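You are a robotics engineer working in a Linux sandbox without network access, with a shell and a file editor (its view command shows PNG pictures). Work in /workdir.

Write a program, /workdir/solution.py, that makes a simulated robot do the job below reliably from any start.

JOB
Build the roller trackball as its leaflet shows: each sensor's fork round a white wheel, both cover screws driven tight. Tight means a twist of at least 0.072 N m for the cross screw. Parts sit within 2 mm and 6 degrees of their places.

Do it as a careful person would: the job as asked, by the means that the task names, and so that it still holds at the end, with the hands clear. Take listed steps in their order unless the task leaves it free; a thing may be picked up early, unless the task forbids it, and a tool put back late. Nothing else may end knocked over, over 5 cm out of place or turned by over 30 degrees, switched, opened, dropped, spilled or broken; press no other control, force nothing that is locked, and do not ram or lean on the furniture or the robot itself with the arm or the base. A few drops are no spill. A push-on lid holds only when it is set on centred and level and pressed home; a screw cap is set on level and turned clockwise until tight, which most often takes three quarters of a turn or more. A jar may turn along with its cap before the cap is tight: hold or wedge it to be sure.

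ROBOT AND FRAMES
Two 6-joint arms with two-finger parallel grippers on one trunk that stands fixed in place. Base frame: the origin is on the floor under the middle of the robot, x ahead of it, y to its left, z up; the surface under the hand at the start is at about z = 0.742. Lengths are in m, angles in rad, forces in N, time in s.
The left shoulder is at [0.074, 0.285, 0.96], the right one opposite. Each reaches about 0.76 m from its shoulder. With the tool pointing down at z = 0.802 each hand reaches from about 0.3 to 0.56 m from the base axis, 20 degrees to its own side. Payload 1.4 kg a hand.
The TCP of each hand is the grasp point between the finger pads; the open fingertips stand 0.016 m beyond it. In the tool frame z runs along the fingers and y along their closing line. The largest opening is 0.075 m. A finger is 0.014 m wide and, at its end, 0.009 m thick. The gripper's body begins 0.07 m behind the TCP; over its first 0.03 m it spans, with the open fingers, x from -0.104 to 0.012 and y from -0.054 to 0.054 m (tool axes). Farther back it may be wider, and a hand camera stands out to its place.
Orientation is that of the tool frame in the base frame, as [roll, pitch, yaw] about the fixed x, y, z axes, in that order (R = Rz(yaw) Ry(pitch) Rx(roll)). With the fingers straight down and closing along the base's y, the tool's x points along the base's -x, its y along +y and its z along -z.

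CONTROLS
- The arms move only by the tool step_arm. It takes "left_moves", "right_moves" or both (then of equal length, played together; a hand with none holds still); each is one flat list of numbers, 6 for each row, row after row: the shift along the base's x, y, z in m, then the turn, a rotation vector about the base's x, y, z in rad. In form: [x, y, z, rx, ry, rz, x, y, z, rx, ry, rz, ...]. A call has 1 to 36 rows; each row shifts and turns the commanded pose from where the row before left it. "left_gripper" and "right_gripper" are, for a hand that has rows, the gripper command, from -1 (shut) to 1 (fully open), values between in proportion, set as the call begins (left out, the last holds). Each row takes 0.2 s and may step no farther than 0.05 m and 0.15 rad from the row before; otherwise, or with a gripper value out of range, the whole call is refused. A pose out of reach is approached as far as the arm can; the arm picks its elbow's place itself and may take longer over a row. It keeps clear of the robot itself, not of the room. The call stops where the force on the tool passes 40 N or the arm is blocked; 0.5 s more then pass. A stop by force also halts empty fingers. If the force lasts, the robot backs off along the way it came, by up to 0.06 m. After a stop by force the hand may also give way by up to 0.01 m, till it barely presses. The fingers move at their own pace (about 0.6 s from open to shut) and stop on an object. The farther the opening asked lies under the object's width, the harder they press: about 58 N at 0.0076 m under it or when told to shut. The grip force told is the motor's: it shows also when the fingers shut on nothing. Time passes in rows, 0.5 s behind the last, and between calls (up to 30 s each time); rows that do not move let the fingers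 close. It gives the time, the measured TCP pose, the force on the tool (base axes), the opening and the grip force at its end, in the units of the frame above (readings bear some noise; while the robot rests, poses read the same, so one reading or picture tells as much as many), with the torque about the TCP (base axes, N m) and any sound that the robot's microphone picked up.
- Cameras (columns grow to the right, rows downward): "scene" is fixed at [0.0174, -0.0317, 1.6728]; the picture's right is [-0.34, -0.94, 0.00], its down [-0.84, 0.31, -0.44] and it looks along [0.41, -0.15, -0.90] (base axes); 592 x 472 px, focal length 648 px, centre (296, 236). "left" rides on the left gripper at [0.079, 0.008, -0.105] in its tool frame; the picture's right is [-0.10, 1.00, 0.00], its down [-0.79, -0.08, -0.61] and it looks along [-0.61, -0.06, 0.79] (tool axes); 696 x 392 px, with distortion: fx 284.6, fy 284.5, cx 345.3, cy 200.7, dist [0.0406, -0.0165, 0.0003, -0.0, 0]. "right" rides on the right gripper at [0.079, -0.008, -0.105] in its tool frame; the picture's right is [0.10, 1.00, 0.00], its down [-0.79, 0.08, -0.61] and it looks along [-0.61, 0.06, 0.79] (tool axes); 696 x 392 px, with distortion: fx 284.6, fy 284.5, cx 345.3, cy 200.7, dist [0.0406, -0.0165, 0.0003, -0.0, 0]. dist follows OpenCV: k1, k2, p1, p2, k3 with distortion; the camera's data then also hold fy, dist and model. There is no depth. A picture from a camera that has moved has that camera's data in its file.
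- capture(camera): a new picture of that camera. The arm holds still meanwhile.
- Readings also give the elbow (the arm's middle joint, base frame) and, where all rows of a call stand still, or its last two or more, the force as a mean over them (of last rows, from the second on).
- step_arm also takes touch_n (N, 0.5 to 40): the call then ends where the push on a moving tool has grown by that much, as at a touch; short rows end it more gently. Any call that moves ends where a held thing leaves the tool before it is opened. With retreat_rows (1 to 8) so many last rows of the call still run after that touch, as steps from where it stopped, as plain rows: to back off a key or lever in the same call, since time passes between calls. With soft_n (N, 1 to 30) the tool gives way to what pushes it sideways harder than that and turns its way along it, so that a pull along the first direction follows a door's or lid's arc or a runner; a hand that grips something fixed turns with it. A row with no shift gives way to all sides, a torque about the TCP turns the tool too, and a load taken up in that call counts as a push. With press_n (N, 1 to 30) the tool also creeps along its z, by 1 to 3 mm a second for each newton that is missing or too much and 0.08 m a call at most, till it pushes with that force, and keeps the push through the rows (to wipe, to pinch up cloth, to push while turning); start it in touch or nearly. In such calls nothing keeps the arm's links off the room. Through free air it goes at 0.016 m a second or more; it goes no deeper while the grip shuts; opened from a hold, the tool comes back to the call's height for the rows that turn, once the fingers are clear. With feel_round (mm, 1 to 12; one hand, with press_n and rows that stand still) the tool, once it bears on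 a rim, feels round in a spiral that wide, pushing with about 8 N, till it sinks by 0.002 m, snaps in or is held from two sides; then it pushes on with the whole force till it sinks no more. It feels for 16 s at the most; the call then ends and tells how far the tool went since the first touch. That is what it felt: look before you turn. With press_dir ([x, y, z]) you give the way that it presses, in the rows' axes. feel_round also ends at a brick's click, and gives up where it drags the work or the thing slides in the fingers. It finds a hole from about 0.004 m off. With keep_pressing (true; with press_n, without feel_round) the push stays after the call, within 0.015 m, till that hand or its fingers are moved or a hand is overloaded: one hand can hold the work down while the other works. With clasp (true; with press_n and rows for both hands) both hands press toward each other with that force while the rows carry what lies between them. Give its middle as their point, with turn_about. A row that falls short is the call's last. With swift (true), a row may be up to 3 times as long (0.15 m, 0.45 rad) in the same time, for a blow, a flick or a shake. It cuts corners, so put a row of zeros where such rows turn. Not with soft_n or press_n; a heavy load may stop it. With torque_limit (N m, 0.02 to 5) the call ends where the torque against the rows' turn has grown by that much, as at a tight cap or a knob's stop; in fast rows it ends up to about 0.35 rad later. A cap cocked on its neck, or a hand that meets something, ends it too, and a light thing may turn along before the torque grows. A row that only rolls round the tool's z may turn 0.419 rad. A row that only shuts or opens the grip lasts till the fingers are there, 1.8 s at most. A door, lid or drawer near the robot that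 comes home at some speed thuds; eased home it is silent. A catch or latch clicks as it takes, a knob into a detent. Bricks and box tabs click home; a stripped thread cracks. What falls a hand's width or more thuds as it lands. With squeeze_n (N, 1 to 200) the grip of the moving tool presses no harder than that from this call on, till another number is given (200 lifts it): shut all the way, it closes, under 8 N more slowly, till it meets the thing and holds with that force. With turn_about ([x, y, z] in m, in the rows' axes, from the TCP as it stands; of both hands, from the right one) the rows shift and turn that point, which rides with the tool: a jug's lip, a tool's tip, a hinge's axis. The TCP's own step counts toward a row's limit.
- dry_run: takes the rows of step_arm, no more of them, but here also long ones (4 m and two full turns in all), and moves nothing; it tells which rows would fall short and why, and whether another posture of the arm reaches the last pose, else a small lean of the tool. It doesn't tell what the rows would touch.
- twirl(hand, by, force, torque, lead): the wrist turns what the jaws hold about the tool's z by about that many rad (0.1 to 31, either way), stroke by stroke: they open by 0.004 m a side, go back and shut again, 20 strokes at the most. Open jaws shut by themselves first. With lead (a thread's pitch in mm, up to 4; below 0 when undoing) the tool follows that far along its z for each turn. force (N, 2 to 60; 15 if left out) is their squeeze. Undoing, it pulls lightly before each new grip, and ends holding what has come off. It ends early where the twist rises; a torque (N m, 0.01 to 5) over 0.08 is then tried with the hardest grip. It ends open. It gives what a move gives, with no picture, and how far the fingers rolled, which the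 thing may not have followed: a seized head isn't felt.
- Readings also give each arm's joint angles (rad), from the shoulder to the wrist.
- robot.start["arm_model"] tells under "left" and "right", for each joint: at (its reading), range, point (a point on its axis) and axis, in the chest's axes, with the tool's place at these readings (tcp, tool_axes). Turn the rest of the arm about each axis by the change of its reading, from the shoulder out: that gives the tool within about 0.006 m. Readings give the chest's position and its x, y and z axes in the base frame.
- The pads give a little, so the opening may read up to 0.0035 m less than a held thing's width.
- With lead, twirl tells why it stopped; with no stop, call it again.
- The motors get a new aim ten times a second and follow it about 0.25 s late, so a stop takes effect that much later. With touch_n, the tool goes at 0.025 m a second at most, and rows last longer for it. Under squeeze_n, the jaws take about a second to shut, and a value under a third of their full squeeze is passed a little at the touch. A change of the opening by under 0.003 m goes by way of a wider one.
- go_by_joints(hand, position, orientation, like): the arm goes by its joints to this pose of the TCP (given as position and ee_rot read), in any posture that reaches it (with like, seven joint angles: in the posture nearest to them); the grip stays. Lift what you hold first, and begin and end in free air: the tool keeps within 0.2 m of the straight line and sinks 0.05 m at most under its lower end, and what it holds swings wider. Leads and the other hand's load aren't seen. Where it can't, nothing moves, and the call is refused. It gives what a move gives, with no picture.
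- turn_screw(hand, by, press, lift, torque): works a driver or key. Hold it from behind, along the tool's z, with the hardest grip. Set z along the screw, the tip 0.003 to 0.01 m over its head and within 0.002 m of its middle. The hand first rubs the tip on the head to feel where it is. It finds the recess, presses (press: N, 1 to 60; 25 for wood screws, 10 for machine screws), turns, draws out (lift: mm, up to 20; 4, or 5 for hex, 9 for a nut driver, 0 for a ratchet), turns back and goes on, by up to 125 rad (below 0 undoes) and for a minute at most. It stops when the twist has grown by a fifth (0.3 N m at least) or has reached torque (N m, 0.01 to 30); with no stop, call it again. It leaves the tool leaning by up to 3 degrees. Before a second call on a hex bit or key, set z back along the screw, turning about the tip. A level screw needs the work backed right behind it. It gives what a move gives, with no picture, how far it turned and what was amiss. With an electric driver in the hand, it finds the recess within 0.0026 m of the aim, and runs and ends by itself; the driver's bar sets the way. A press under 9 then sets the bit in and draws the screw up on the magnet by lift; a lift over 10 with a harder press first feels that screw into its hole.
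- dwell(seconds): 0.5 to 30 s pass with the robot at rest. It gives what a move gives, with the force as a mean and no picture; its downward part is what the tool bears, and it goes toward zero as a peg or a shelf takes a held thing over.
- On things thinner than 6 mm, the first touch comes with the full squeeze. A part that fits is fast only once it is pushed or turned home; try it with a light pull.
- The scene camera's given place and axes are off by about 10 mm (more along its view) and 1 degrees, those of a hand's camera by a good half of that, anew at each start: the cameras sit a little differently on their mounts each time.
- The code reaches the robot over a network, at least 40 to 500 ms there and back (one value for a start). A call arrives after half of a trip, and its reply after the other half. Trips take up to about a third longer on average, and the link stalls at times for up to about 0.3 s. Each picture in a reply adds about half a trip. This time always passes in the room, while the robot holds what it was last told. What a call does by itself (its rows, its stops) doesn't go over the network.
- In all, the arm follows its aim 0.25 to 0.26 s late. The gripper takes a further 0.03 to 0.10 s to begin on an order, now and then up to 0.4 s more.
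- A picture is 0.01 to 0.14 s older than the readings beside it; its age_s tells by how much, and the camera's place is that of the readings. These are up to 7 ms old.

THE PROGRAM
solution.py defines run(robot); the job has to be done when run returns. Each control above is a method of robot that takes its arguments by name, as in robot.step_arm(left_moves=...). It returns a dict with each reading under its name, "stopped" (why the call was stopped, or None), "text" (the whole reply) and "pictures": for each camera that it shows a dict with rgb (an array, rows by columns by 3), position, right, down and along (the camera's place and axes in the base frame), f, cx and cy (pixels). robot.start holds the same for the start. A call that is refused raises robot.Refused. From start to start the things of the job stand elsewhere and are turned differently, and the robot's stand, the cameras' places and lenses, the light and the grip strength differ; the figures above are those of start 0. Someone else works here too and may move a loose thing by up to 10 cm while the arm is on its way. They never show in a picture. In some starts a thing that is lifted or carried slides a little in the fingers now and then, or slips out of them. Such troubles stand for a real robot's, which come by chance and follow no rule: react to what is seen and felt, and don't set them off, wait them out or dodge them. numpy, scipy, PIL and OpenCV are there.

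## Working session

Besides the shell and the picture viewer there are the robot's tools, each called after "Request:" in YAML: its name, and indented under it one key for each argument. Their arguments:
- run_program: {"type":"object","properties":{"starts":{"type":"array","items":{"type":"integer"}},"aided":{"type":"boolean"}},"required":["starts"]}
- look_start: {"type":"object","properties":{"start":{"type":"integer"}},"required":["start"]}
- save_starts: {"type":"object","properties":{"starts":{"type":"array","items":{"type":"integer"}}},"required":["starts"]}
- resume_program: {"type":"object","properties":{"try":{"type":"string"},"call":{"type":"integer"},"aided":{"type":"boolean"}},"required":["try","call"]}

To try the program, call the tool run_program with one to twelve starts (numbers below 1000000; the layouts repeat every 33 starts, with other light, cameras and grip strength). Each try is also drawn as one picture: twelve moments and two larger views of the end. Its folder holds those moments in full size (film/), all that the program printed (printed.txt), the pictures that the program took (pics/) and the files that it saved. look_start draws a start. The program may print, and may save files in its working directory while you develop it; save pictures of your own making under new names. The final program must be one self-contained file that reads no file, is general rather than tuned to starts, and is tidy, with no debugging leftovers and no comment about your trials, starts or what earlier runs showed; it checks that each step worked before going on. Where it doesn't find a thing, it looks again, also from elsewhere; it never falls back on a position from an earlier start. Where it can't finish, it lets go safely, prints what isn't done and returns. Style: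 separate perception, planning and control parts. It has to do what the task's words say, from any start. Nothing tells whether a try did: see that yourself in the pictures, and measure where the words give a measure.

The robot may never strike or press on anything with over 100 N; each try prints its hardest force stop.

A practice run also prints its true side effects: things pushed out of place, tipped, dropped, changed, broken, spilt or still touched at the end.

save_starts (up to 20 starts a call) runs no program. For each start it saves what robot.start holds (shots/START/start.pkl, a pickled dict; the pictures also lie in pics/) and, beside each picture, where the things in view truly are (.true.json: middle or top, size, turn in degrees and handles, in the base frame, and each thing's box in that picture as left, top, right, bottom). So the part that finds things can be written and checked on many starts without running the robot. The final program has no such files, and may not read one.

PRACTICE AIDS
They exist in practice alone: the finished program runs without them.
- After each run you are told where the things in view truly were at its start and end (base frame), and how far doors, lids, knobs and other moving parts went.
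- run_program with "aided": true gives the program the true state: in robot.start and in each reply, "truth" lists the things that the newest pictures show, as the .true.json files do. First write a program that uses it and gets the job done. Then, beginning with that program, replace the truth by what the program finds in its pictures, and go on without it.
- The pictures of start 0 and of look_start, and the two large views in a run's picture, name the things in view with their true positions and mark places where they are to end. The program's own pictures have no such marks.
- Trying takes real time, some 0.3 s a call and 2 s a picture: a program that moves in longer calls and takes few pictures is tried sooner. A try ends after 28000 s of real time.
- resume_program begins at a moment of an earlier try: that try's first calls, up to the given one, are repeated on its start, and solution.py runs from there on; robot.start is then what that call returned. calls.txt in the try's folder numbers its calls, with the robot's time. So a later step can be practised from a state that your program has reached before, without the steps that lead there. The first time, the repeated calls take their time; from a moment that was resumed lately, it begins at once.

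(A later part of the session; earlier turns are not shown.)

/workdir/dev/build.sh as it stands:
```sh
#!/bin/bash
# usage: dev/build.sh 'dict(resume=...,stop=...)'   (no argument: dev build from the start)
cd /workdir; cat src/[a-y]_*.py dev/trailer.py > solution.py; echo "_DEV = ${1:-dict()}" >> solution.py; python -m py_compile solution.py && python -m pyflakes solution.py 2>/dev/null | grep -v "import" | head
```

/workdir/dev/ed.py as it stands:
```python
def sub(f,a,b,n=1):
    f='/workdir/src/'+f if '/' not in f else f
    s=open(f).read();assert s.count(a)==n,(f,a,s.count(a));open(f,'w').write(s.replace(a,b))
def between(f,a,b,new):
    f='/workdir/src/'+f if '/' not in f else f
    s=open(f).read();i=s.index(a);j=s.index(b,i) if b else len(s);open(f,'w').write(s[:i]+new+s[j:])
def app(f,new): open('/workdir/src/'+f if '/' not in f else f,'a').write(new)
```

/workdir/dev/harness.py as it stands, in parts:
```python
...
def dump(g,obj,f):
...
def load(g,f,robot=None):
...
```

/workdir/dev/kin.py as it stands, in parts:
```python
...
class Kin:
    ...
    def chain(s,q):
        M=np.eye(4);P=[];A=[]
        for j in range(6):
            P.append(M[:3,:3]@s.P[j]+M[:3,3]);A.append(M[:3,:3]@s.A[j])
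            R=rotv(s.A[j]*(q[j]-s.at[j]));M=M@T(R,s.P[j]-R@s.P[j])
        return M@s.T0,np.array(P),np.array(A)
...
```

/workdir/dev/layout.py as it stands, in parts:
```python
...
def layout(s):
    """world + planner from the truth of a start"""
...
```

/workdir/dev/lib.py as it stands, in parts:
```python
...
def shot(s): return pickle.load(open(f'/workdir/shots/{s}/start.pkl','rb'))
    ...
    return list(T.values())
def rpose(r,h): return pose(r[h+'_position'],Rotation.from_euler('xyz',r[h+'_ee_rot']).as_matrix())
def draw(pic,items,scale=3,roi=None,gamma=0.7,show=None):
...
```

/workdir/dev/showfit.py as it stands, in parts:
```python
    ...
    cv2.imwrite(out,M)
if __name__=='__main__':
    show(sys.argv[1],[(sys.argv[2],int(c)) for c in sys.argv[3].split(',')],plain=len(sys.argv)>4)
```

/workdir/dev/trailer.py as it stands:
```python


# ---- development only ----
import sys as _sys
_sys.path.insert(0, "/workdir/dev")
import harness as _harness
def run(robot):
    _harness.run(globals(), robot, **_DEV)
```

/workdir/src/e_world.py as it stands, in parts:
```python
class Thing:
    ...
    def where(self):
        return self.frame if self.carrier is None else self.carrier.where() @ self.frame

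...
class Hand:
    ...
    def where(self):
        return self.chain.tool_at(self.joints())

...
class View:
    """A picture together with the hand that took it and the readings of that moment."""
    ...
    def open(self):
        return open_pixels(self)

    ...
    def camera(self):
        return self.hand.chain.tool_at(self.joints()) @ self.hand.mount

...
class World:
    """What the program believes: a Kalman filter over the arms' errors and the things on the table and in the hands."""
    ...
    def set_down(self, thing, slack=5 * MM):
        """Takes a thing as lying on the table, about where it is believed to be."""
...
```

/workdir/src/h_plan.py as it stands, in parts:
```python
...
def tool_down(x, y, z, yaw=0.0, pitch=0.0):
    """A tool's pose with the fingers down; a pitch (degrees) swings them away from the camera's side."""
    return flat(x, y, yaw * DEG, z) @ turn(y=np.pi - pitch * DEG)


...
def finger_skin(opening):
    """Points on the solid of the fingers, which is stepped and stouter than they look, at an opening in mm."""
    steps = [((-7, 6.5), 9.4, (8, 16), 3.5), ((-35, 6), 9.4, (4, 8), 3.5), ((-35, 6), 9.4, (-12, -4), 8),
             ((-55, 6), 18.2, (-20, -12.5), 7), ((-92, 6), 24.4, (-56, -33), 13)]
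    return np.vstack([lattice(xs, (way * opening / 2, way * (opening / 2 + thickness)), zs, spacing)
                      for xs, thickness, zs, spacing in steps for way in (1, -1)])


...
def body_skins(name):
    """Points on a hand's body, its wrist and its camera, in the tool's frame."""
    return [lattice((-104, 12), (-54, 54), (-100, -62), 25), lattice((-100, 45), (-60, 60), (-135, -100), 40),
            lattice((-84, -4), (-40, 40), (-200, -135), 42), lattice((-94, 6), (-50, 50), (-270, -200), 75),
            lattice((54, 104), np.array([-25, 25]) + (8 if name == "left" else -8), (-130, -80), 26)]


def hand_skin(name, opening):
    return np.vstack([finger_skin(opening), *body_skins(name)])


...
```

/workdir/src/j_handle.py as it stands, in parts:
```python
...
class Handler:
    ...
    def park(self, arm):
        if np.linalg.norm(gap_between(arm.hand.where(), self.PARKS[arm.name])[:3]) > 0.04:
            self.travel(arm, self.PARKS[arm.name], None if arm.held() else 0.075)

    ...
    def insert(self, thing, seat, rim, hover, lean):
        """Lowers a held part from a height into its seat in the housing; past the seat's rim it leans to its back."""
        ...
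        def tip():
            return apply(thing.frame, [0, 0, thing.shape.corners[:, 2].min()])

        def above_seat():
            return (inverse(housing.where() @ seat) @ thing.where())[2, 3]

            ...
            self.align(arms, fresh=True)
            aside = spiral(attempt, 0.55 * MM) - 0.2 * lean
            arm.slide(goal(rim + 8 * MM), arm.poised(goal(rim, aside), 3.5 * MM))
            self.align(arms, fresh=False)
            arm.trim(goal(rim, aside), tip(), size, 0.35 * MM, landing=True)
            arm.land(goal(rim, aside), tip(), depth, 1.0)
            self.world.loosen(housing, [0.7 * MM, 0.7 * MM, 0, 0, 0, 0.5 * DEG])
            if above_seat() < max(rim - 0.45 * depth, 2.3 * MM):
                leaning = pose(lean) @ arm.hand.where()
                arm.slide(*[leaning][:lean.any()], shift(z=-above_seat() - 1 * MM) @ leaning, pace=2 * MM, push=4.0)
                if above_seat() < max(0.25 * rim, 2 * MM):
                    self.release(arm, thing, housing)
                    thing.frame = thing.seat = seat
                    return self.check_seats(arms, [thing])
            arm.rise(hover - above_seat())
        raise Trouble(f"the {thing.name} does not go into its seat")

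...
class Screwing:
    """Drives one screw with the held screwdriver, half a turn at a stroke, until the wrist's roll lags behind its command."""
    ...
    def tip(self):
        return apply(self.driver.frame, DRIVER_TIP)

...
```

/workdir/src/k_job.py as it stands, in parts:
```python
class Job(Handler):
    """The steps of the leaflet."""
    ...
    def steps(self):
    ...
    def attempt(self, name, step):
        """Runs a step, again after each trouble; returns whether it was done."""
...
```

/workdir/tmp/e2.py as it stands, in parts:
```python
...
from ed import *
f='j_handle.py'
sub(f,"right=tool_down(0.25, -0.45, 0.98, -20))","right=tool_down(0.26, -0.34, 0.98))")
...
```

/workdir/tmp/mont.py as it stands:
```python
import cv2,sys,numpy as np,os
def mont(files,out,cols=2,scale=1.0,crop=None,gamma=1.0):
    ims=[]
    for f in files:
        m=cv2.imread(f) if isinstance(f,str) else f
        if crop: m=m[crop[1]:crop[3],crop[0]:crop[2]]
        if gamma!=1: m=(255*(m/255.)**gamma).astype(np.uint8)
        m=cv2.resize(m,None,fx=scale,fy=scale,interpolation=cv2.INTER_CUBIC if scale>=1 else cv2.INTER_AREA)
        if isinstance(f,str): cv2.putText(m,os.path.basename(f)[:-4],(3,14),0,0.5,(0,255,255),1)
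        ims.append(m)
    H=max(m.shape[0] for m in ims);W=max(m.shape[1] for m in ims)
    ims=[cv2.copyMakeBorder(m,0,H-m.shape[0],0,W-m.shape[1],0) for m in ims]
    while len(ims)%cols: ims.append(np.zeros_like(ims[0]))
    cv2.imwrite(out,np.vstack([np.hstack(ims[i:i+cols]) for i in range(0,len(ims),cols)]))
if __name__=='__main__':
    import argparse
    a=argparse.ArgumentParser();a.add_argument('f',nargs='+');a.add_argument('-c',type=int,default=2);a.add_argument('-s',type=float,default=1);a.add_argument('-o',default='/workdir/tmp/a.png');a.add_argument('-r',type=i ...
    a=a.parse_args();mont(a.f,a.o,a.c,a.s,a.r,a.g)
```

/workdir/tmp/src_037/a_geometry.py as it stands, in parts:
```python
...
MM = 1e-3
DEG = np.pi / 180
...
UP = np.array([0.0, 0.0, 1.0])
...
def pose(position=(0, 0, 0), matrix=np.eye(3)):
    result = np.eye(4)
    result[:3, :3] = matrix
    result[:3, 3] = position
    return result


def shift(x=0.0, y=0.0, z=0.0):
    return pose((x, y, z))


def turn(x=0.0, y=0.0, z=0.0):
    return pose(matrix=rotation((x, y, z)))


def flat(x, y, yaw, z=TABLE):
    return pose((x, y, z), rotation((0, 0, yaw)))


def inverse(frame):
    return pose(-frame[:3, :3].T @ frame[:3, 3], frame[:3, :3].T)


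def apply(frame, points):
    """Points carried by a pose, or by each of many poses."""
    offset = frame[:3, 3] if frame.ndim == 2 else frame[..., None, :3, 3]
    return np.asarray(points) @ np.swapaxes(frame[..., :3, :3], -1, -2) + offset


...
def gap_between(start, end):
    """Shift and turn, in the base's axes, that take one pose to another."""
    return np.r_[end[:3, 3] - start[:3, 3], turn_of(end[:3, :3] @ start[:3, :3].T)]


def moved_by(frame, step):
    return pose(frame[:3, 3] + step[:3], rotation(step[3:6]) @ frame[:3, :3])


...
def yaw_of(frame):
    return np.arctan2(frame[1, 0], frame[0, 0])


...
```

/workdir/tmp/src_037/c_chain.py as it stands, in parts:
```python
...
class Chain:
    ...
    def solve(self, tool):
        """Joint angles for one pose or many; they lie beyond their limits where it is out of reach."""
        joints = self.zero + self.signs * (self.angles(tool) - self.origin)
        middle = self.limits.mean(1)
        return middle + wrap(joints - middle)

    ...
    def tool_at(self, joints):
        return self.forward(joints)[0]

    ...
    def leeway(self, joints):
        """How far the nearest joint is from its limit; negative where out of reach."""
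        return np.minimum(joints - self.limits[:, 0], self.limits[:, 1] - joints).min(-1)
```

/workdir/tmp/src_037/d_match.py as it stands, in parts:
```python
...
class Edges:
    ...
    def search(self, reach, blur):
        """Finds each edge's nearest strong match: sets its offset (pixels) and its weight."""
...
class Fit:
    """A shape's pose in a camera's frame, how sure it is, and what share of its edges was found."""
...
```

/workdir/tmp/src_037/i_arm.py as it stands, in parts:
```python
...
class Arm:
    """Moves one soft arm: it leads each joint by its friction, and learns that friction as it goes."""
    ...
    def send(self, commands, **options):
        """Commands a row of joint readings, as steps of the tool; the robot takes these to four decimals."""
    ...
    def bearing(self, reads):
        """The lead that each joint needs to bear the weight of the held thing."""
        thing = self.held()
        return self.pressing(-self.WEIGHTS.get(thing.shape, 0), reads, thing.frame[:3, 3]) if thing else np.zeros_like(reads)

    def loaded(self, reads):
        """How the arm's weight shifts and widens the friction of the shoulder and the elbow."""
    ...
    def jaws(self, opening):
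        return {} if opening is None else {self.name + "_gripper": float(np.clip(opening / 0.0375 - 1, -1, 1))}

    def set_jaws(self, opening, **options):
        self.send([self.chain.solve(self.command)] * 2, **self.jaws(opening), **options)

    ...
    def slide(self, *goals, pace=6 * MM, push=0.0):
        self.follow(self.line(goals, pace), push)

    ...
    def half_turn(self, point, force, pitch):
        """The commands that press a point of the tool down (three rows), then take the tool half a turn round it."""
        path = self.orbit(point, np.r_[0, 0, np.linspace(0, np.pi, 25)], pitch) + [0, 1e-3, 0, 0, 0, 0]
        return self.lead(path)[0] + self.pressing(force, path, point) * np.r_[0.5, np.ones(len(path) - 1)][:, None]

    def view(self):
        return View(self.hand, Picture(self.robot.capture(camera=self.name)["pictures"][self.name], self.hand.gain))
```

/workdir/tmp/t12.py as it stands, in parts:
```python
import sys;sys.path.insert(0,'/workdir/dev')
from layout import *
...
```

```bash
cd /workdir && python - <<'E'
import sys;sys.path.insert(0,'/workdir/dev')
from ed import *
sub('j_handle.py',"""                leaning = pose(lean) @ arm.hand.where()
                arm.slide(*[leaning][:lean.any()], shift(z=-above_seat() - 1 * MM) @ leaning, pace=2 * MM, push=4.0)
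""","""                leaning = pose(lean) @ arm.hand.where()
                arm.slide(leaning, shift(z=-above_seat() - 1 * MM) @ leaning, pace=2 * MM, push=4.0)
""")
E
for s in 1 3 5; do echo "=== $s"; sed -n '/^== 1/,$p' runs/038_start$s/trace.txt | grep -vE "obs (rest|cover|screwdriver)|^  File|^    |Traceback" | cut -c1-150 | tail -n 38; done; cat tmp/t12.out
```

```text
=== 1
  #39 r move4 err [-1.8 0.2 0.2 0.1 0.3 -0.1] at [ 346.3 -137.3  790.9]
  #40 r move5 push err [-1.5 -0.3 -1.0 -0.1 0.3 0.2] at [ 346.6 -137.8  784.6]
  #41 jaws 0.024 -> 23.7 0.2N
  #42 r move9 err [1.5 0.3 -0.1 0.0 -0.2 -0.0] at [ 347.9 -137.4  819.5]
  #43 obs housing ok 0.84 n1172 [0.4 0.7 -1.0 0.1 -0.3 0.1]
== 2 fit the encoder rollers (call 43, t 134, real 210)
  take encoder roller 1 left tool z [0.34, 0.01, -0.94] x [-0.94, -0.03, -0.34]
  #44 r move26 err [1.3 -0.8 -0.2 -0.5 -0.4 -0.1] at [ 261.3 -340.8  979.8]
  #45 l move24 err [-3.0 -1.4 -2.1 0.2 0.4 -0.3] at [405.3  19.1 803.2]
  #46 ins encoder roller 1 ok 0.74 n209 [-0.2 0.4 0.5 -0.1 0.3 -0.2]
  #47 l move8 err [-0.4 1.2 -1.4 -0.2 0.3 -0.2] at [408.2  21.4 769.4]
  #48 ins encoder roller 1 ok 0.62 n161 [-0.4 0.0 0.3 0.0 -0.7 0.0]
  #49 l move1 err [-0.2 0.5 -1.0 0.3 -0.0 0.1] at [408.5  20.7 770.1]
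  #50 l move1 err [-0.4 -0.1 -0.8 0.1 0.0 -0.1] at [408.3  20.1 770.3]
  #51 l move1 err [-0.1 0.0 0.1 0.1 0.0 -0.3] at [408.5  20.2 770.4]
  #52 l move1 err [0.1 -0.1 0.0 -0.0 0.0 0.0] at [408.6  20.1 770.4]
  #53 jaws 0 -> 10.0 59.8N
  #54 l move9 err [1.7 0.6 0.8 -0.2 -0.1 0.2] at [410.3  20.2 806.3]
  #55 held encoder roller 1 0.69 n125 | 0.69 n123 -> [0.4 0.0 0.2 0.0 -0.1 0.1]
  #56 l move28 err [-0.2 1.8 -2.7 0.5 0.2 0.2] at [ 309.6 -151.2  797.9]
  #57 r move14 err [1.0 -1.0 -1.1 0.0 -0.1 0.1] at [ 423.  -262.2  807.8]
  #58 obs housing ok 0.62 n846 [4.9 -5.3 1.9 -0.9 -0.7 -0.3]
  #59 obs housing ok 0.58 n653 [-0.9 -0.5 0.2 -0.1 -0.0 0.0]
  #58 held encoder roller 1 0.73 n124 | 0.72 n120 -> [-0.1 0.1 0.1 0.0 0.2 0.2]
  #59 obs encoder roller 1 ok 0.73 n155 [-0.2 -0.1 0.3 0.0 0.0 -0.2]
  #59 SIDE encoder roller 1 ok in tool [0.1 -0.0 -0.2 0.1 -0.0 0.1] vs housing [-0.2 -0.1 0.2 -0.0 -0.0 -0.2]
  #60 l move6 err [2.1 0.9 -1.1 0.2 0.0 0.2] at [ 313.4 -153.5  776. ]
  #61 obs housing ok 0.55 n668 [0.0 -1.0 -1.2 -0.3 -0.1 0.0]
  #62 obs housing ok 0.54 n543 [-0.3 0.2 -0.1 -0.0 0.0 -0.0]
  #61 held encoder roller 1 0.78 n124 | 0.82 n130
  #62 obs encoder roller 1 ok 0.65 n111 [0.2 -0.0 -0.3 -0.0 0.2 -0.1]
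  #62 SIDE encoder roller 1 ok in tool [-0.1 -0.0 0.2 0.0 0.2 0.1] vs housing [0.2 -0.0 -0.2 -0.0 0.2 -0.1]
  #63 l move1 err [1.1 0.3 0.8 0.1 -0.1 -0.0] at [ 312.8 -154.1  778.2]
  #64 l move1 err [-0.6 -0.3 0.2 -0.0 0.0 0.0] at [ 311.3 -154.9  778.5]
  #65 l move1 err [-0.2 -0.3 0.3 -0.1 -0.0 -0.2] at [ 311.7 -155.   778.8]
  #66 l move10 push err [1.6 -0.1 1.4 -0.4 -0.2 0.2] at [ 312.4 -153.5  771.5]
TypeError: slice indices must be integers or None or have an __index__ method

=== 3
  #35 l move1 err [-0.2 -0.4 0.4 -0.2 0.0 0.1] at [283.7 -38.7 768.1]
  #36 jaws 0 -> 5.9 53.9N
  #37 l move7 err [-2.5 3.7 -3.4 0.8 0.6 -0.1] at [281.3 -35.1 784.5]
  #38 held housing 0.57 n880 | 0.57 n882 -> [-0.4 0.0 -0.0 -0.0 -0.1 0.2]
  #39 l move16 err [1.7 -1.0 3.6 -0.5 0.1 0.2] at [307.5  18.4 791.3]
  #40 held housing 0.11 n163 | 0.62 n966 -> [0.7 -0.0 5.9 -0.3 0.3 0.2]
  #41 l move4 err [0.4 0.0 2.2 -0.0 0.1 0.0] at [305.9  19.8 779.8]
  #42 l move6 push err [0.3 0.5 -0.2 0.1 -0.3 0.1] at [305.9  20.2 772.5]
  #43 jaws 0.0137 -> 13.7 0.0N
  #44 l move9 err [0.3 -0.2 -2.0 0.2 0.0 -0.0] at [306.3  20.  805.4]
  #45 obs housing ok 0.68 n1115 [1.5 0.2 -0.0 0.0 -0.0 0.0]
== 2 fit the encoder rollers (call 45, t 142, real 220)
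  take encoder roller 1 left tool z [0.34, 0.01, -0.94] x [-0.94, -0.03, -0.34]
  #46 l move8 err [1.5 0.2 0.8 -0.1 -0.3 -0.1] at [416.7 121.9 806.2]
  #47 ins encoder roller 1 ok 0.69 n210 [-0.2 0.2 0.3 -0.1 0.4 -0.0]
  #48 l move9 err [-0.8 -0.0 -0.3 -0.1 -0.1 0.3] at [415.  121.6 770.4]
  #49 ins encoder roller 1 ok 0.53 n136 [-0.2 -0.0 -0.0 -0.1 -0.7 -0.3]
  #50 jaws 0 -> 10.7 54.1N
  #51 l move9 err [-1.6 0.4 -1.5 0.1 0.0 -0.0] at [413.9 121.3 804.3]
  #52 held encoder roller 1 0.62 n116 | 0.64 n118 -> [-0.2 -0.0 0.0 0.0 0.4 0.1]
  #53 l move28 err [0.0 -0.2 -2.8 0.1 -0.0 -0.1] at [291.4 -33.7 798. ]
  #54 r move11 err [1.2 -1.4 -0.1 0.1 -0.0 0.0] at [ 247.1 -212.4  844.9]
  #55 obs housing ok 0.59 n779 [0.6 -0.1 0.0 -0.0 -0.0 0.0]
  #56 obs housing ok 0.62 n859 [-0.0 -0.2 0.1 -0.1 -0.0 -0.0]
  #55 held encoder roller 1 0.50 n89 | 0.68 n116 -> [0.0 0.0 0.2 -0.0 0.3 -0.1]
  #56 obs encoder roller 1 ok 0.62 n130 [1.1 -0.2 -1.2 0.0 2.3 0.4]
  #56 SIDE encoder roller 1 ok in tool [-0.7 -0.1 1.5 -0.2 2.2 -0.4] vs housing [1.1 -0.1 -1.2 0.0 2.2 0.4]
  #57 l move6 err [-0.2 2.3 -2.1 0.4 0.0 0.1] at [293.1 -31.7 776.6]
  #58 obs housing ok 0.52 n640 [0.3 0.1 0.1 -0.0 0.0 -0.0]
  #59 obs housing ok 0.55 n720 [-0.1 0.0 0.1 -0.0 -0.0 -0.0]
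  #58 held encoder roller 1 0.66 n108 | 0.74 n122 -> [0.2 -0.0 0.4 0.1 0.3 0.3]
  #59 obs encoder roller 1 ok 0.62 n117 [-0.3 -0.0 0.2 0.0 0.4 0.0]
  #59 SIDE encoder roller 1 ok in tool [0.2 0.0 -0.3 -0.0 0.4 0.0] vs housing [-0.3 0.0 0.2 0.0 0.4 0.0]
  #60 l move1 err [1.2 0.7 0.1 0.3 -0.3 0.1] at [293.8 -32.6 777.2]
  #61 l move1 err [-0.1 -0.1 -0.0 0.1 -0.0 0.1] at [292.6 -33.6 777.4]
  #62 l move10 push err [0.3 0.0 0.6 -0.0 0.0 -0.0] at [292.3 -32.8 772.3]
TypeError: slice indices must be integers or None or have an __index__ method

=== 5
  #39 r move7 push err [1.2 0.8 0.8 0.3 -0.3 -0.1] at [ 390.1 -115.4  767.2]
  #40 jaws 0.0137 -> 13.4 0.1N
  #41 r move9 err [0.5 -0.7 -1.1 0.0 0.0 -0.1] at [ 390.5 -116.2  801.1]
  #42 obs housing ok 0.70 n1053 [0.7 0.1 0.1 0.0 0.1 -0.3]
== 2 fit the encoder rollers (call 42, t 134, real 208)
  take encoder roller 1 left tool z [0.34, 0.01, -0.94] x [-0.94, -0.03, -0.34]
  #43 r move15 err [1.0 -2.3 -0.4 -0.6 -0.3 0.0] at [ 261.  -342.3  979.6]
  #44 l move25 err [1.3 -1.4 1.8 -0.1 -0.5 -0.2] at [521.5  84.3 806.9]
  #45 ins encoder roller 1 ok 0.59 n183 [-0.1 0.4 0.3 0.0 0.2 -0.1]
  #46 l move9 err [0.5 -1.6 1.5 -0.3 -0.2 0.1] at [520.3  84.8 771.9]
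  #47 ins encoder roller 1 ok 0.47 n121 [-0.3 -0.1 0.1 -0.0 0.1 -0.0]
  #48 l move1 err [0.8 -0.6 0.1 -0.2 -0.1 0.1] at [520.1  85.9 771.5]
  #49 l move1 err [-2.0 0.9 -0.3 0.1 0.4 0.2] at [517.3  87.3 771. ]
  #50 l move1 err [-0.3 0.5 0.2 0.0 0.2 0.2] at [519.   86.9 771.5]
  #51 l move1 err [0.6 0.6 1.0 0.1 -0.0 -0.0] at [520.   87.1 771.6]
  #52 l move1 err [0.4 0.3 0.8 0.1 -0.1 0.0] at [519.7  86.9 771.4]
  #53 jaws 0 -> 10.7 54.1N
  #54 l move9 err [-1.3 0.8 -2.8 0.3 0.4 -0.1] at [518.4  87.6 803.6]
  #55 held encoder roller 1 0.67 n128 | 0.65 n120 -> [-0.4 0.1 -0.4 0.1 -0.5 0.2]
  #56 l move13 err [-0.8 0.8 -1.5 0.3 0.4 -0.1] at [363.4 -57.6 799.6]
  #57 r move12 err [-0.9 0.1 -1.0 0.1 0.1 0.0] at [ 282.8 -222.7  836.9]
  #58 obs housing ok 0.58 n805 [0.5 -0.8 0.3 -0.1 0.0 -0.1]
  #59 obs housing ok 0.63 n1023 [0.0 0.1 -0.1 -0.0 -0.0 0.0]
  #58 held encoder roller 1 0.68 n107 | 0.68 n103 -> [-0.0 -0.0 0.1 0.0 0.2 0.1]
  #59 obs encoder roller 1 ok 0.54 n102 [0.7 -0.1 -0.7 -0.0 0.0 -0.5]
  #59 SIDE encoder roller 1 ok in tool [-0.4 -0.1 0.8 0.2 0.0 0.4] vs housing [0.7 -0.1 -0.6 -0.0 0.0 -0.5]
  #60 l move6 err [1.6 0.1 0.9 0.0 -0.3 0.1] at [365.9 -59.3 779.4]
  #61 obs housing ok 0.55 n686 [-0.0 -0.2 0.0 -0.0 -0.0 0.0]
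  #62 obs housing ok 0.61 n943 [0.1 0.1 -0.1 -0.0 -0.0 -0.0]
  #61 held encoder roller 1 0.68 n105 | 0.67 n102
  #62 obs encoder roller 1 ok 0.68 n147 [0.1 0.0 0.0 -0.0 0.0 0.1]
  #62 SIDE encoder roller 1 ok in tool [-0.0 0.0 0.0 -0.0 0.0 -0.1] vs housing [0.1 0.0 -0.0 -0.0 0.0 0.1]
  #63 l move1 err [1.6 -0.1 0.4 -0.2 -0.2 0.1] at [366.4 -59.7 780.1]
  #64 l move1 err [0.4 0.6 0.0 0.1 -0.0 0.0] at [365.4 -58.9 780. ]
  #65 l move1 err [0.0 0.0 0.1 0.0 -0.1 0.0] at [364.9 -59.3 780.1]
  #66 l move10 push err [0.2 0.2 0.8 0.1 -0.2 0.1] at [363.8 -57.5 772.2]
TypeError: slice indices must be integers or None or have an __index__ method

 0 (0.25,-0.12,-170) n260 stay   33 best 23.5 mv 24.4 r(0.33,-0.14, 115) 16s| r 4.9| r 4.5| r 6.7| r 3.5| r 4.5 r 0.36
 1 (0.24,-0.14, -12) n132 stay  117 best 24.8 mv 26.0 r(0.41,-0.26,  18) 17s| r 4.5| r 4.8| r 6.7| r 4.6| r 7.0 r 0.40
 2 (0.39,-0.07,-168) n252 stay   73 best 28.8 mv 29.9 r(0.39,-0.10, -33) 12s| l 8.2| r 4.7| r 6.6| r 3.6| r 4.1 r 0.41
 3 (0.23,-0.02, 165) n 44 stay   88 best 27.7 mv 28.0 r(0.37,-0.26,  75) 23s| r 7.3| r 4.6| r 6.8|Rr 7.8| r 4.4 r 0.37
 4 (0.38,-0.09,   4) n252 stay   25 best 24.9 mv 25.1                    26s| l 4.5| l 4.6| r 6.6| r 5.5| r 3.6 r 0.40
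 5 (0.32,-0.07,  17) n224 stay   31 best 23.4 mv 23.7 r(0.37,-0.10, -13) 14s| l 4.6| l 4.6| r 6.6| r 4.4| r 3.3 r 0.37
 6 (0.34,-0.01, -96) n172 stay   95 best 28.2 mv 28.4 r(0.35,-0.06,  -6) 11s| l 4.5| l 4.6| r 6.6|Rr 8.2| r 4.5 r 0.38
 7 (0.30,-0.01,-177) n124 stay   76 best 26.9 mv 28.4 l(0.33,-0.02, -12) 18s| l 4.6| l 4.6| l 6.9| r 3.6| r 5.8 r 0.41
 8 (0.38,-0.11,  80) n232 stay   30 best 23.8 mv 24.2 r(0.37,-0.14,   5) 23s| l 4.6| r 4.5| r 6.6| r 4.4| r 3.8 r 0.38
 9 (0.36,-0.13,-180) n188 stay   70 best 24.5 mv 24.8 r(0.36,-0.13, 120) 12s| r 4.9| r 4.5| r 6.6| r 3.9| r 4.4 r 0.39
10 (0.30,-0.10,  95) n252 stay   71 best 23.5 mv 23.9 r(0.33,-0.10,  35) 13s| l 4.5| r 4.5| r 6.7| r 4.3| r 3.6 r 0.38
11 (0.53,-0.33, 118) n 28 stay   99 best 66.5 mv 66.8 r(0.53,-0.33, 103) 14s| r 8.9| r 4.5| r 6.6| r 4.5| r 3.7 r 0.50
12 (0.27,-0.11, -91) n124 stay   73 best 25.1 mv 25.5 r(0.27,-0.08,-121) 13s| l 4.7| r 5.4| r 7.9| r 3.3| r 3.8 r 0.35
13 (0.30,-0.07,-154) n288 stay   24 best 23.2 mv 23.9                    14s| l 4.9| r 5.0| r 6.6| r 3.6| r 3.6 r 0.36
14 (0.37,-0.09,  97) n124 stay   38 best 27.6 mv 28.1 l(0.35,-0.08,   7) 10s| l 7.0| r 4.5| r 6.6| r 4.5| r 5.1 r 0.38
15 (0.39,-0.01, -91) n120 stay  109 best 25.5 mv 25.7 r(0.37,-0.06,  -1) 11s| l 4.6| l 4.6| r 6.6| l 4.4| r 4.4 r 0.40
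16 (0.25,-0.01,   2) n276 stay   78 best 28.1 mv 28.4 r(0.33,-0.04, -13) 10s| l 4.6| l 4.6| r 6.6| l 4.5|RNONE  r 0.39
17 (0.36,-0.06, -83) n116 stay   80 best 27.6 mv 27.8 r(0.35,-0.08,   7)  6s| l 5.6| r 7.0| r 6.6| r 3.5| r 4.9 r 0.38
```

```bash
cd /workdir && cat > dev/mock.py <<'E'
"""Runs the job offline on perfect perception and no contact: catches code errors and planning dead ends.
usage: mock.py [first_step:last_step] 5 7 036_start3 ...   (a number = layout from the truth, a run = its surveyed beliefs)"""
import sys;sys.path.insert(0,'/workdir/dev')
import lib,harness,layout as LY,time,traceback
from lib import *
g=vars(lib)
class Robot:
    class Refused(Exception): pass
    def __init__(s,start): s.start=start;s.calls=0;s.rows=0
    def bind(s,job): s.job=job;s.cmd={n:a.command for n,a in job.arms.items()};s.read={n:a.hand.read for n,a in job.arms.items()};s.w={n:a.hand.opening for n,a in job.arms.items()}
    def reply(s):
        r=dict(stopped=None);s.calls+=1
        for n,a in s.job.arms.items():
            T=a.chain.tool_at(s.read[n]);r[n+'_position']=T[:3,3];r[n+'_ee_rot']=Rotation.from_matrix(T[:3,:3]).as_euler('xyz');r[n+'_width']=s.w[n]
        return r
    def step_arm(s,**k):
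        for n,a in s.job.arms.items():
            for row in np.reshape(k.get(n+'_moves',[]),(-1,6)):
                assert np.linalg.norm(row[:3])<=.05 and np.linalg.norm(row[3:])<=.15;s.rows+=1
                s.cmd[n]=moved_by(s.cmd[n],row);q=a.chain.solve(s.cmd[n]);c,b=np.array([Arm.CENTRES,Arm.BANDS])+a.loaded(q[None])[0];q=q-c-a.bearing(q[None])[0]
                s.read[n]=np.clip(s.read[n],q-b,q+b)
                P=apply(s.cmd[n],hand_skin(n,round(s.w[n]/MM)));s.stand=min(getattr(s,'stand',1),np.maximum(P[:,0]-.17,P[:,2]-.862).min())
            if n+'_gripper' in k: s.w[n]=.0375*(k[n+'_gripper']+1)
        return s.reply()
    def go_by_joints(s,**k): return s.reply()
def grasp(s,grip): s.robot.w[s.name]=grip.width-MM;s.set_jaws(None);return True
Arm.grasp=grasp
Arm.view=lambda s:View(s.hand,s.hand.first_picture)
Arm.pressing=lambda s,force,joints,point=None:np.zeros_like(joints)
World.match=lambda s,view,thing,spread,start=None:Fit(inverse(view.camera())@thing.where(),np.diag(1/np.square([3e-4]*3+[5e-3]*3)),.8,300)
Screwing.stroke=lambda s:(s.arm.send(s.arm.half_turn(s.tip(),0,0)),setattr(s,'n',getattr(s,'n',0)+1),s.n>1)[2]
def make(a):
    if '_' in a:
        R=Robot(None);job=harness.load(g,open(glob.glob(f'/workdir/runs/{a}/ck_1_*.pkl')[0],'rb'),R)
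    else:
        R=Robot(shot(int(a)));job=Job(R);W,S,P=LY.layout(int(a));job.things.clear();job.things.update(W.things);job.survey.heights,job.survey.bare,job.survey.wall=S.heights,S.bare,S.wall
        for t in W.things.values():
            if t.carrier is None: job.world.set_down(t)
    R.bind(job);return job,R
if __name__=='__main__':
    A=sys.argv[1:];lo,hi=map(int,A.pop(0).split(':')) if ':' in A[0] else (1,99)
    for a in A:
        job,R=make(a);t0=time.time();notes=[];g['print']=lambda *x:notes.append(' '.join(x)[:90])
        ot,ow=job.take,job.watchers;seq=[]
        job.take=lambda h,t,*x:(seq.append(h.name[0]+':'+t.name[:3]) if t.carrier is not h else 0,ot(h,t,*x))[1]
        job.watchers=lambda *x:(lambda r:(seq.append('SOLO') if len(r)<2 else 0,r)[1])(ow(*x))
        try:
            for i,(n,step) in enumerate(job.steps()):
                if lo<=i<=hi and not job.attempt(n,step): notes.append('GAVE UP');break
        except Exception: notes.append(traceback.format_exc()[-700:])
        H=job.things['housing'].where()
        print(a,f'({H[0,3]:.2f},{H[1,3]:.2f},{yaw_of(H)/DEG:.0f}) calls {R.calls} rows {R.rows} stand {R.stand/MM:.0f} cpu {time.time()-t0:.0f}',' '.join(seq),*dict.fromkeys(notes),sep=' | ',flush=True)
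E
OMP_NUM_THREADS=1 timeout 570 python dev/mock.py 036_start0 036_start1 036_start3; tail -n 15 tmp/t12.out
```

```text
036_start0 | (0.33,-0.14,25) calls 175 rows 2446 stand 4 cpu 64 | r:hou r:enc l:enc r:idl r:sen r:sen r:bal r:cov r:scr r:scr l:scr
036_start1 | (0.29,-0.14,-131) calls 127 rows 1669 stand -19 cpu 52 | r:hou l:enc r:enc l:idl r:sen r:sen r:bal SOLO r:cov r:scr r:scr | drive the screws tight: there is no room or reach to move the screwdriver | GAVE UP
036_start3 | (0.27,-0.02,-135) calls 185 rows 2586 stand -17 cpu 59 | l:hou l:enc r:enc l:idl r:sen r:sen r:sen r:bal r:cov r:scr r:scr l:scr
18 (0.31,-0.02,-112) n212 stay   39 best 24.8 mv 25.2 l(0.35,-0.04,  -7)  9s| l 4.6| l 4.6| l 6.9| r 4.6| r 3.6 r 0.40
19 (0.31,-0.02,  -1) n370 stay   77 best 31.7 mv 31.9 r(0.33,-0.14, -31)  6s| l 4.5| l 4.7| r 6.6|Rr 6.7|RNONE  r 0.34
20 (0.32,-0.10,  94) n320 stay   74 best 28.0 mv 28.4 r(0.35,-0.10,  19)  7s| l 4.6| r 4.5| r 6.6|Rr 7.1| r 4.3 r 0.38
21 (0.30,-0.03, 156) n136 stay   36 best 29.3 mv 30.1 l(0.31,-0.04,-159)  9s| l 5.7| r 4.7| r 6.6|Rl 6.2| r 4.7 r 0.38
22 (0.28,-0.02,   0) n236 stay   70 best 23.9 mv 24.1 r(0.37,-0.12, -15) 12s| l 4.5| l 4.6| r 6.6|Rr 5.6| r 3.6 r 0.36
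23 (0.32,-0.02, -43) n184 stay   73 best 24.2 mv 24.4 r(0.33,-0.06,  32) 10s| l 4.5| r 4.5| r 6.6| l 3.6| r 4.0 r 0.40
24 (0.23,-0.10,  22) n208 stay  124 best 25.9 mv 29.3 r(0.31,-0.12,-158) 10s| l 6.2| r 4.8| r 6.6| r 6.0| r 3.7 r 0.34
25 (0.34,-0.08, -66) n152 stay   31 best 27.3 mv 27.4 r(0.35,-0.06,  -6)  8s| l 4.6| l 7.1| r 7.6| r 4.5| r 3.6 r 0.38
26 (0.26,-0.01,  98) n 92 stay   78 best 24.7 mv 27.0 l(0.29,-0.02,-157) 10s| l 5.3| r 4.7| l 6.7|Rl 4.5| r 4.5 r 0.38
27 (0.31,-0.02, 118) n240 stay   74 best 23.8 mv 24.3 r(0.31,-0.04,-152) 10s| l 5.0| r 4.8| r 6.6| r 3.9| r 3.6 r 0.39
28 (0.31,-0.02, -92) n 80 stay   80 best 27.4 mv 27.5 r(0.33,-0.04, -17)  8s| l 4.5| l 4.6| r 6.6| r 4.9| l 7.9 r 0.39
29 (0.34,-0.01,  82) n 68 stay   49 best 26.7 mv 27.1 l(0.34,-0.01,   7)  7s| l 4.7| l 4.5| l 6.9| r 4.5| r 3.6 r 0.41
30 (0.30,-0.06, -14) n402 stay   72 best 25.0 mv 25.0 r(0.35,-0.12, -44)  7s| l 4.8| l 4.5| r 6.6| r 3.9| r 5.2 r 0.37
31 (0.33,-0.03,  12) n168 stay   28 best 25.6 mv 25.9                     9s| l 6.4| l 4.5| r 6.6| r 4.6| r 5.3 r 0.40
32 (0.34,-0.03, -84) n228 stay   82 best 27.1 mv 27.2 r(0.33,-0.06, -24)  7s| l 4.5| l 4.7| r 6.6| r 3.4|Rr 5.7 r 0.39
```

```bash
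cd /workdir && grep -l dry_run -r dev tmp --include=*.py | head; grep -rh "would" runs/0[01]*/printed.txt | cut -c1-400 | sort | uniq -c | sort -rn | head -5; (OMP_NUM_THREADS=1 timeout 1500 python dev/mock.py 8:10 $(seq 0 32) > tmp/mock.out 2>&1 &)
```

```text
      1 {'stopped': None, 'text': "right hand would fall short: row 19, 20, 21, 22, 23, 24, 25, 26, 27, 28, 29, 30, 31, 32, 33, 34 (row 19: the arm would meet the robot's body; short by 0.004 m and 0.0 rad; no clear posture reaches the last pose from here)", 'right hand would fall short': "row 19, 20, 21, 22, 23, 24, 25, 26, 27, 28, 29, 30, 31, 32, 33, 34 (row 19: the arm would meet the robot's body; shor
```

```bash
cd /workdir && cat > tmp/x_probe.py <<'E'
import pickle,re
rng=np.random.default_rng(1);out=[]
for opening in (0.02,0.075):
  for name,arm in job.arms.items():
    job.park(arm);arm.set_jaws(opening)
  for name,arm in job.arms.items():
    n=0
    while n<(130 if opening<.05 else 40):
        y=rng.uniform(-.3,-.08) if name=='right' else rng.uniform(-.1,.15)
        T=flat(0.3,y,rng.uniform(0,6.283),rng.uniform(.755,.82))@turn(x=rng.uniform(-30,30)*DEG)@tool_down(0,0,0,0,rng.uniform(-40,40))
        sk=hand_skin(name,round(opening/MM));xs=np.arange(.4,.1,-.002)
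        d=[np.maximum(P[:,0]-.17,P[:,2]-.862).min() for P in (apply(shift(x-.3)@T,sk) for x in xs)]
        k=int(np.argmax(np.array(d)<.02))
        Ts=np.array([shift(xs[k]-.3-.002*i)@T for i in range(34)]);L=arm.chain.leeway(arm.chain.solve(Ts))
        top=shift(.03,0,.12)@Ts[0]
        if L[:22].min()<.02 or arm.chain.leeway(arm.chain.solve(top))<.02: continue
        if abs(arm.chain.solve(top)[5]-arm.hand.read[5])>2.6: continue
        rows=[gap_between(arm.command,top),gap_between(top,Ts[0])]+[np.r_[-.002,0,0,0,0,0]]*33
        try: r=tap.robot.dry_run(**{name+'_moves':np.concatenate(rows).round(5).tolist()})
        except Exception as e: r=dict(text='REFUSED '+str(e))
        out.append((name,opening,Ts,L,r['text']));n+=1
pickle.dump(out,open('probe.pkl','wb'))
E
dev/build.sh 'dict(stop=0,extra="/workdir/tmp/x_probe.py")'
```

```text
(no output)
```

Request:
run_program:
  starts: [16]

```text
start 16: the program ran to its end; ended at 135 s after 346 calls; force stops 0; side effects: none; picture: runs/039_start16/film.png
truly, at the start (base frame, m): trackball housing middle [0.253, -0.01, 0.762], turned 2.0 degrees; encoder roller middle [0.461, 0.095, 0.76], turned -88.0 degrees; encoder roller middle [0.463, 0.044, 0.76], turned -88.0 degrees; brass idler roller middle [0.459, -0.007, 0.76], turned -88.0 degrees; optical fork sensor middle [0.412, 0.154, 0.756], turned 46.0 degrees; optical fork sensor middle [0.188, -0.134, 0.756], turned -34.0 degrees; red ball middle [0.497, -0.074, 0.775], turned 92.0 degrees; trackball cover middle [0.32, -0.191, 0.757], turned -87.0 degrees; cross screw middle [0.432, -0.054, 0.758], turned 92.0 degrees; cross screw middle [0.434, -0.096, 0.758], turned 92.0 degrees; blue screwdriver middle [0.283,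 0.11, 0.757], turned 16.0 degrees; blue plug middle [0.298, 0.231, 0.748], turned -90.0 degrees; yellow plug middle [0.343, 0.231, 0.748], turned -90.0 degrees; red plug middle [0.253, 0.231, 0.748], turned -90.0 degrees; roller rest middle [0.47, 0.003, 0.751], turned -88.0 degrees; white trackball middle [0.349, -0.298, 0.76], turned 101.0 degrees
truly, at the end (base frame, m): trackball housing middle [0.253, -0.01, 0.762], turned 2.0 degrees; encoder roller middle [0.461, 0.095, 0.76], turned -88.0 degrees; encoder roller middle [0.463, 0.044, 0.76], turned -88.0 degrees; brass idler roller middle [0.459, -0.007, 0.76], turned -88.0 degrees; optical fork sensor middle [0.412, 0.154, 0.756], turned 46.0 degrees; optical fork sensor middle [0.188, -0.134, 0.756], turned -34.0 degrees; red ball middle [0.497, -0.074, 0.775], turned 92.0 degrees; trackball cover middle [0.32, -0.191, 0.757], turned -87.0 degrees; cross screw middle [0.432, -0.054, 0.758], turned 92.0 degrees; cross screw middle [0.434, -0.096, 0.758], turned 92.0 degrees; white trackball middle [0.349, -0.298, 0.76], turned 101.0 degrees; yellow parts tray middle [0.349, -0.298, 0.75], turned 101.0 degrees; blue plug middle [0.298, 0.231, 0.748], turned -90.0 degrees; yellow plug middle [0.343, 0.231, 0.748], turned -90.0 degrees; blue screwdriver middle [0.283, 0.11, 0.757], turned 16.0 degrees; wiring chart middle [0.669, 0.425, 0.875], turned -90.0 degrees
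reached the end: 6 calls, 0 pictures, t 107, real 225
```

```bash
cd /workdir && cat > tmp/t54.py <<'E'
import sys,re;sys.path.insert(0,'/workdir/dev')
from lib import *
O=pickle.load(open('/workdir/runs/039_start16/probe.pkl','rb'));import collections
print(collections.Counter(re.sub(r'[\d.]+','',re.sub(r'row [\d, ]+','',o[4]))[:130] for o in O).most_common(6))
D=[]
for name,op,Ts,L,text in O:
    m=re.search(r"\(row (\d+): the arm would meet the robot's body",text)
    if not m or int(m.group(1))<3: continue
    T=Ts[int(m.group(1))-2]@np.eye(4);T=shift(.001)@T
    parts=[finger_skin(round(op/MM))]+body_skins(name);d=[]
    for p in parts:
        P=apply(T,p);e=np.maximum(P[:,0]-.17,P[:,2]-.862);d.append(e.min())
    D.append((name,op,T,np.array(d)))
pickle.dump(D,open('/workdir/tmp/probeD.pkl','wb'))
print(len(D))
for op in (.02,.075):
  for k,n in enumerate('finger body mount wrist knuckle camera'.split()):
    v=[d[k]/MM for _,o,T,d in D if d.argmin()==k and o==op]
    if v: print(op,n,len(v),np.percentile(v,[0,10,50,90,100]))
E
OMP_NUM_THREADS=1 python tmp/t54.py; cat tmp/mock.out
```

```text
[("right hand would fall short: (: the arm would meet the robot's body; short by  m and  rad; no clear posture reaches the last pose ", 139), ("left hand would fall short: (: the arm would meet the robot's body; short by  m and  rad; no clear posture reaches the last pose f", 116), ('every row is in reach', 79), ('left hand would fall short: (: joint  at its end ( is at the shoulder); short by  m and  rad; no clear posture reaches the last po', 6)]
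255
0.02 finger 66 [-26.91 -16.28 -10.45  -6.52  -4.76]
0.02 body 46 [-27.51 -21.61 -17.35 -11.15  -6.23]
0.02 mount 25 [-34.   -27.46 -18.95 -12.1  -11.06]
0.02 camera 57 [-29.27 -23.87 -17.68  -9.71  -6.03]
0.075 finger 34 [-35.94 -16.47  -8.88  -6.38  -4.97]
0.075 body 3 [-15.96 -14.3   -7.67  -7.37  -7.29]
0.075 mount 13 [-29.28 -26.25 -22.14 -13.72  -8.76]
0.075 camera 11 [-26.4  -23.54 -21.18 -14.75 -14.49]
0 | (0.25,-0.12,-170) calls 47 rows 824 stand 23 cpu 4 | l:scr
1 | (0.24,-0.14,-12) calls 47 rows 834 stand 3 cpu 4 | l:scr
2 | (0.39,-0.07,-168) calls 13 rows 164 stand 38 cpu 0 | l:scr | drive the screws tight: the right hand cannot reach that far | GAVE UP
3 | (0.23,-0.02,165) calls 47 rows 808 stand 5 cpu 4 | l:scr
Traceback (most recent call last):
  File "/workdir/dev/mock.py", line 52, in <module>
    print(a,f'({H[0,3]:.2f},{H[1,3]:.2f},{yaw_of(H)/DEG:.0f}) calls {R.calls} rows {R.rows} stand {R.stand/MM:.0f} cpu {time.time()-t0:.0f}',' '.join(seq),*dict.fromkeys(notes),sep=' | ',flush=True)
                                                                                                   ^^^^^^^
AttributeError: 'Robot' object has no attribute 'stand'. Did you mean: 'start'?
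```

```bash
cd /workdir && sed -i 's/s.start=start;s.calls=0;s.rows=0/s.start=start;s.calls=0;s.rows=0;s.stand=1/' dev/mock.py; (OMP_NUM_THREADS=1 timeout 2500 python dev/mock.py 1:10 $(seq 0 32) > tmp/mock.out 2>&1 &) ; cat > tmp/t55.py <<'E'
import sys,re;sys.path.insert(0,'/workdir/dev')
from lib import *
D=pickle.load(open('/workdir/tmp/probeD.pkl','rb'))
def lat(xs,ys,zs,n=7):
    g=np.array(list(itertools.product(*[np.linspace(0,1,n)]*3)));g=g[((g==0)|(g==1)).sum(1)>=2]
    return lambda a,b,c:(np.array([a[0],b[0],c[0]])+g*np.array([a[1]-a[0],b[1]-b[0],c[1]-c[0]]))*MM
B=lat(0,0,0,13)
def dist(p,name,op,T):
    x0,z0,m,bx0,bx1,by,bz1,cx0,cx1,cy,cz0,cz1,mx1,my,mz=p;s=8 if name=='left' else -8
    parts=[finger_skin(round(op/MM)),B((bx0,bx1),(-by,by),(-100,bz1)),B((-84,mx1),(-my,my),(-200,mz)),B((cx0,cx1),(s-cy,s+cy),(cz0,cz1))];d=[]
    for q in parts:
        P=apply(T,q)/MM;a,b=P[:,0]-x0,P[:,2]-z0
        d.append((np.hypot(np.maximum(a,0),np.maximum(b,0))+np.minimum(np.maximum(a,b),0)).min()-m)
    return np.array(d)
p0=np.array([150,842,10,-104,12,54,-62,60,98,19,-125,-85,0,40,-100.])
f=lambda p:np.r_[[dist(p,n,o,T).min() for n,o,T,_ in D],(p-p0)*.05]
r=least_squares(f,p0,loss='soft_l1',f_scale=2,diff_step=1e-3,max_nfev=25);print(r.x)
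A=np.array([dist(r.x,n,o,T) for n,o,T,_ in D])
for k in range(4):
    v=A[A.argmin(1)==k,k]
    if len(v): print(k,len(v),np.percentile(v,[0,10,50,90,100]))
E
OMP_NUM_THREADS=1 timeout 550 python tmp/t55.py
```

```text
[ 167.51  863.64   -7.16  -82.26  -11.18   51.5   -70.08   36.1    98.73   11.68 -127.16 -108.41   29.51   35.56 -101.73]
0 126 [-26.29  -6.62   0.06   3.43   7.01]
1 52 [-3.62 -2.25  0.35  2.22  6.44]
2 16 [-6.07 -3.98 -0.22  4.29  5.76]
3 61 [-4.96 -2.18  0.06  2.01  3.01]
```

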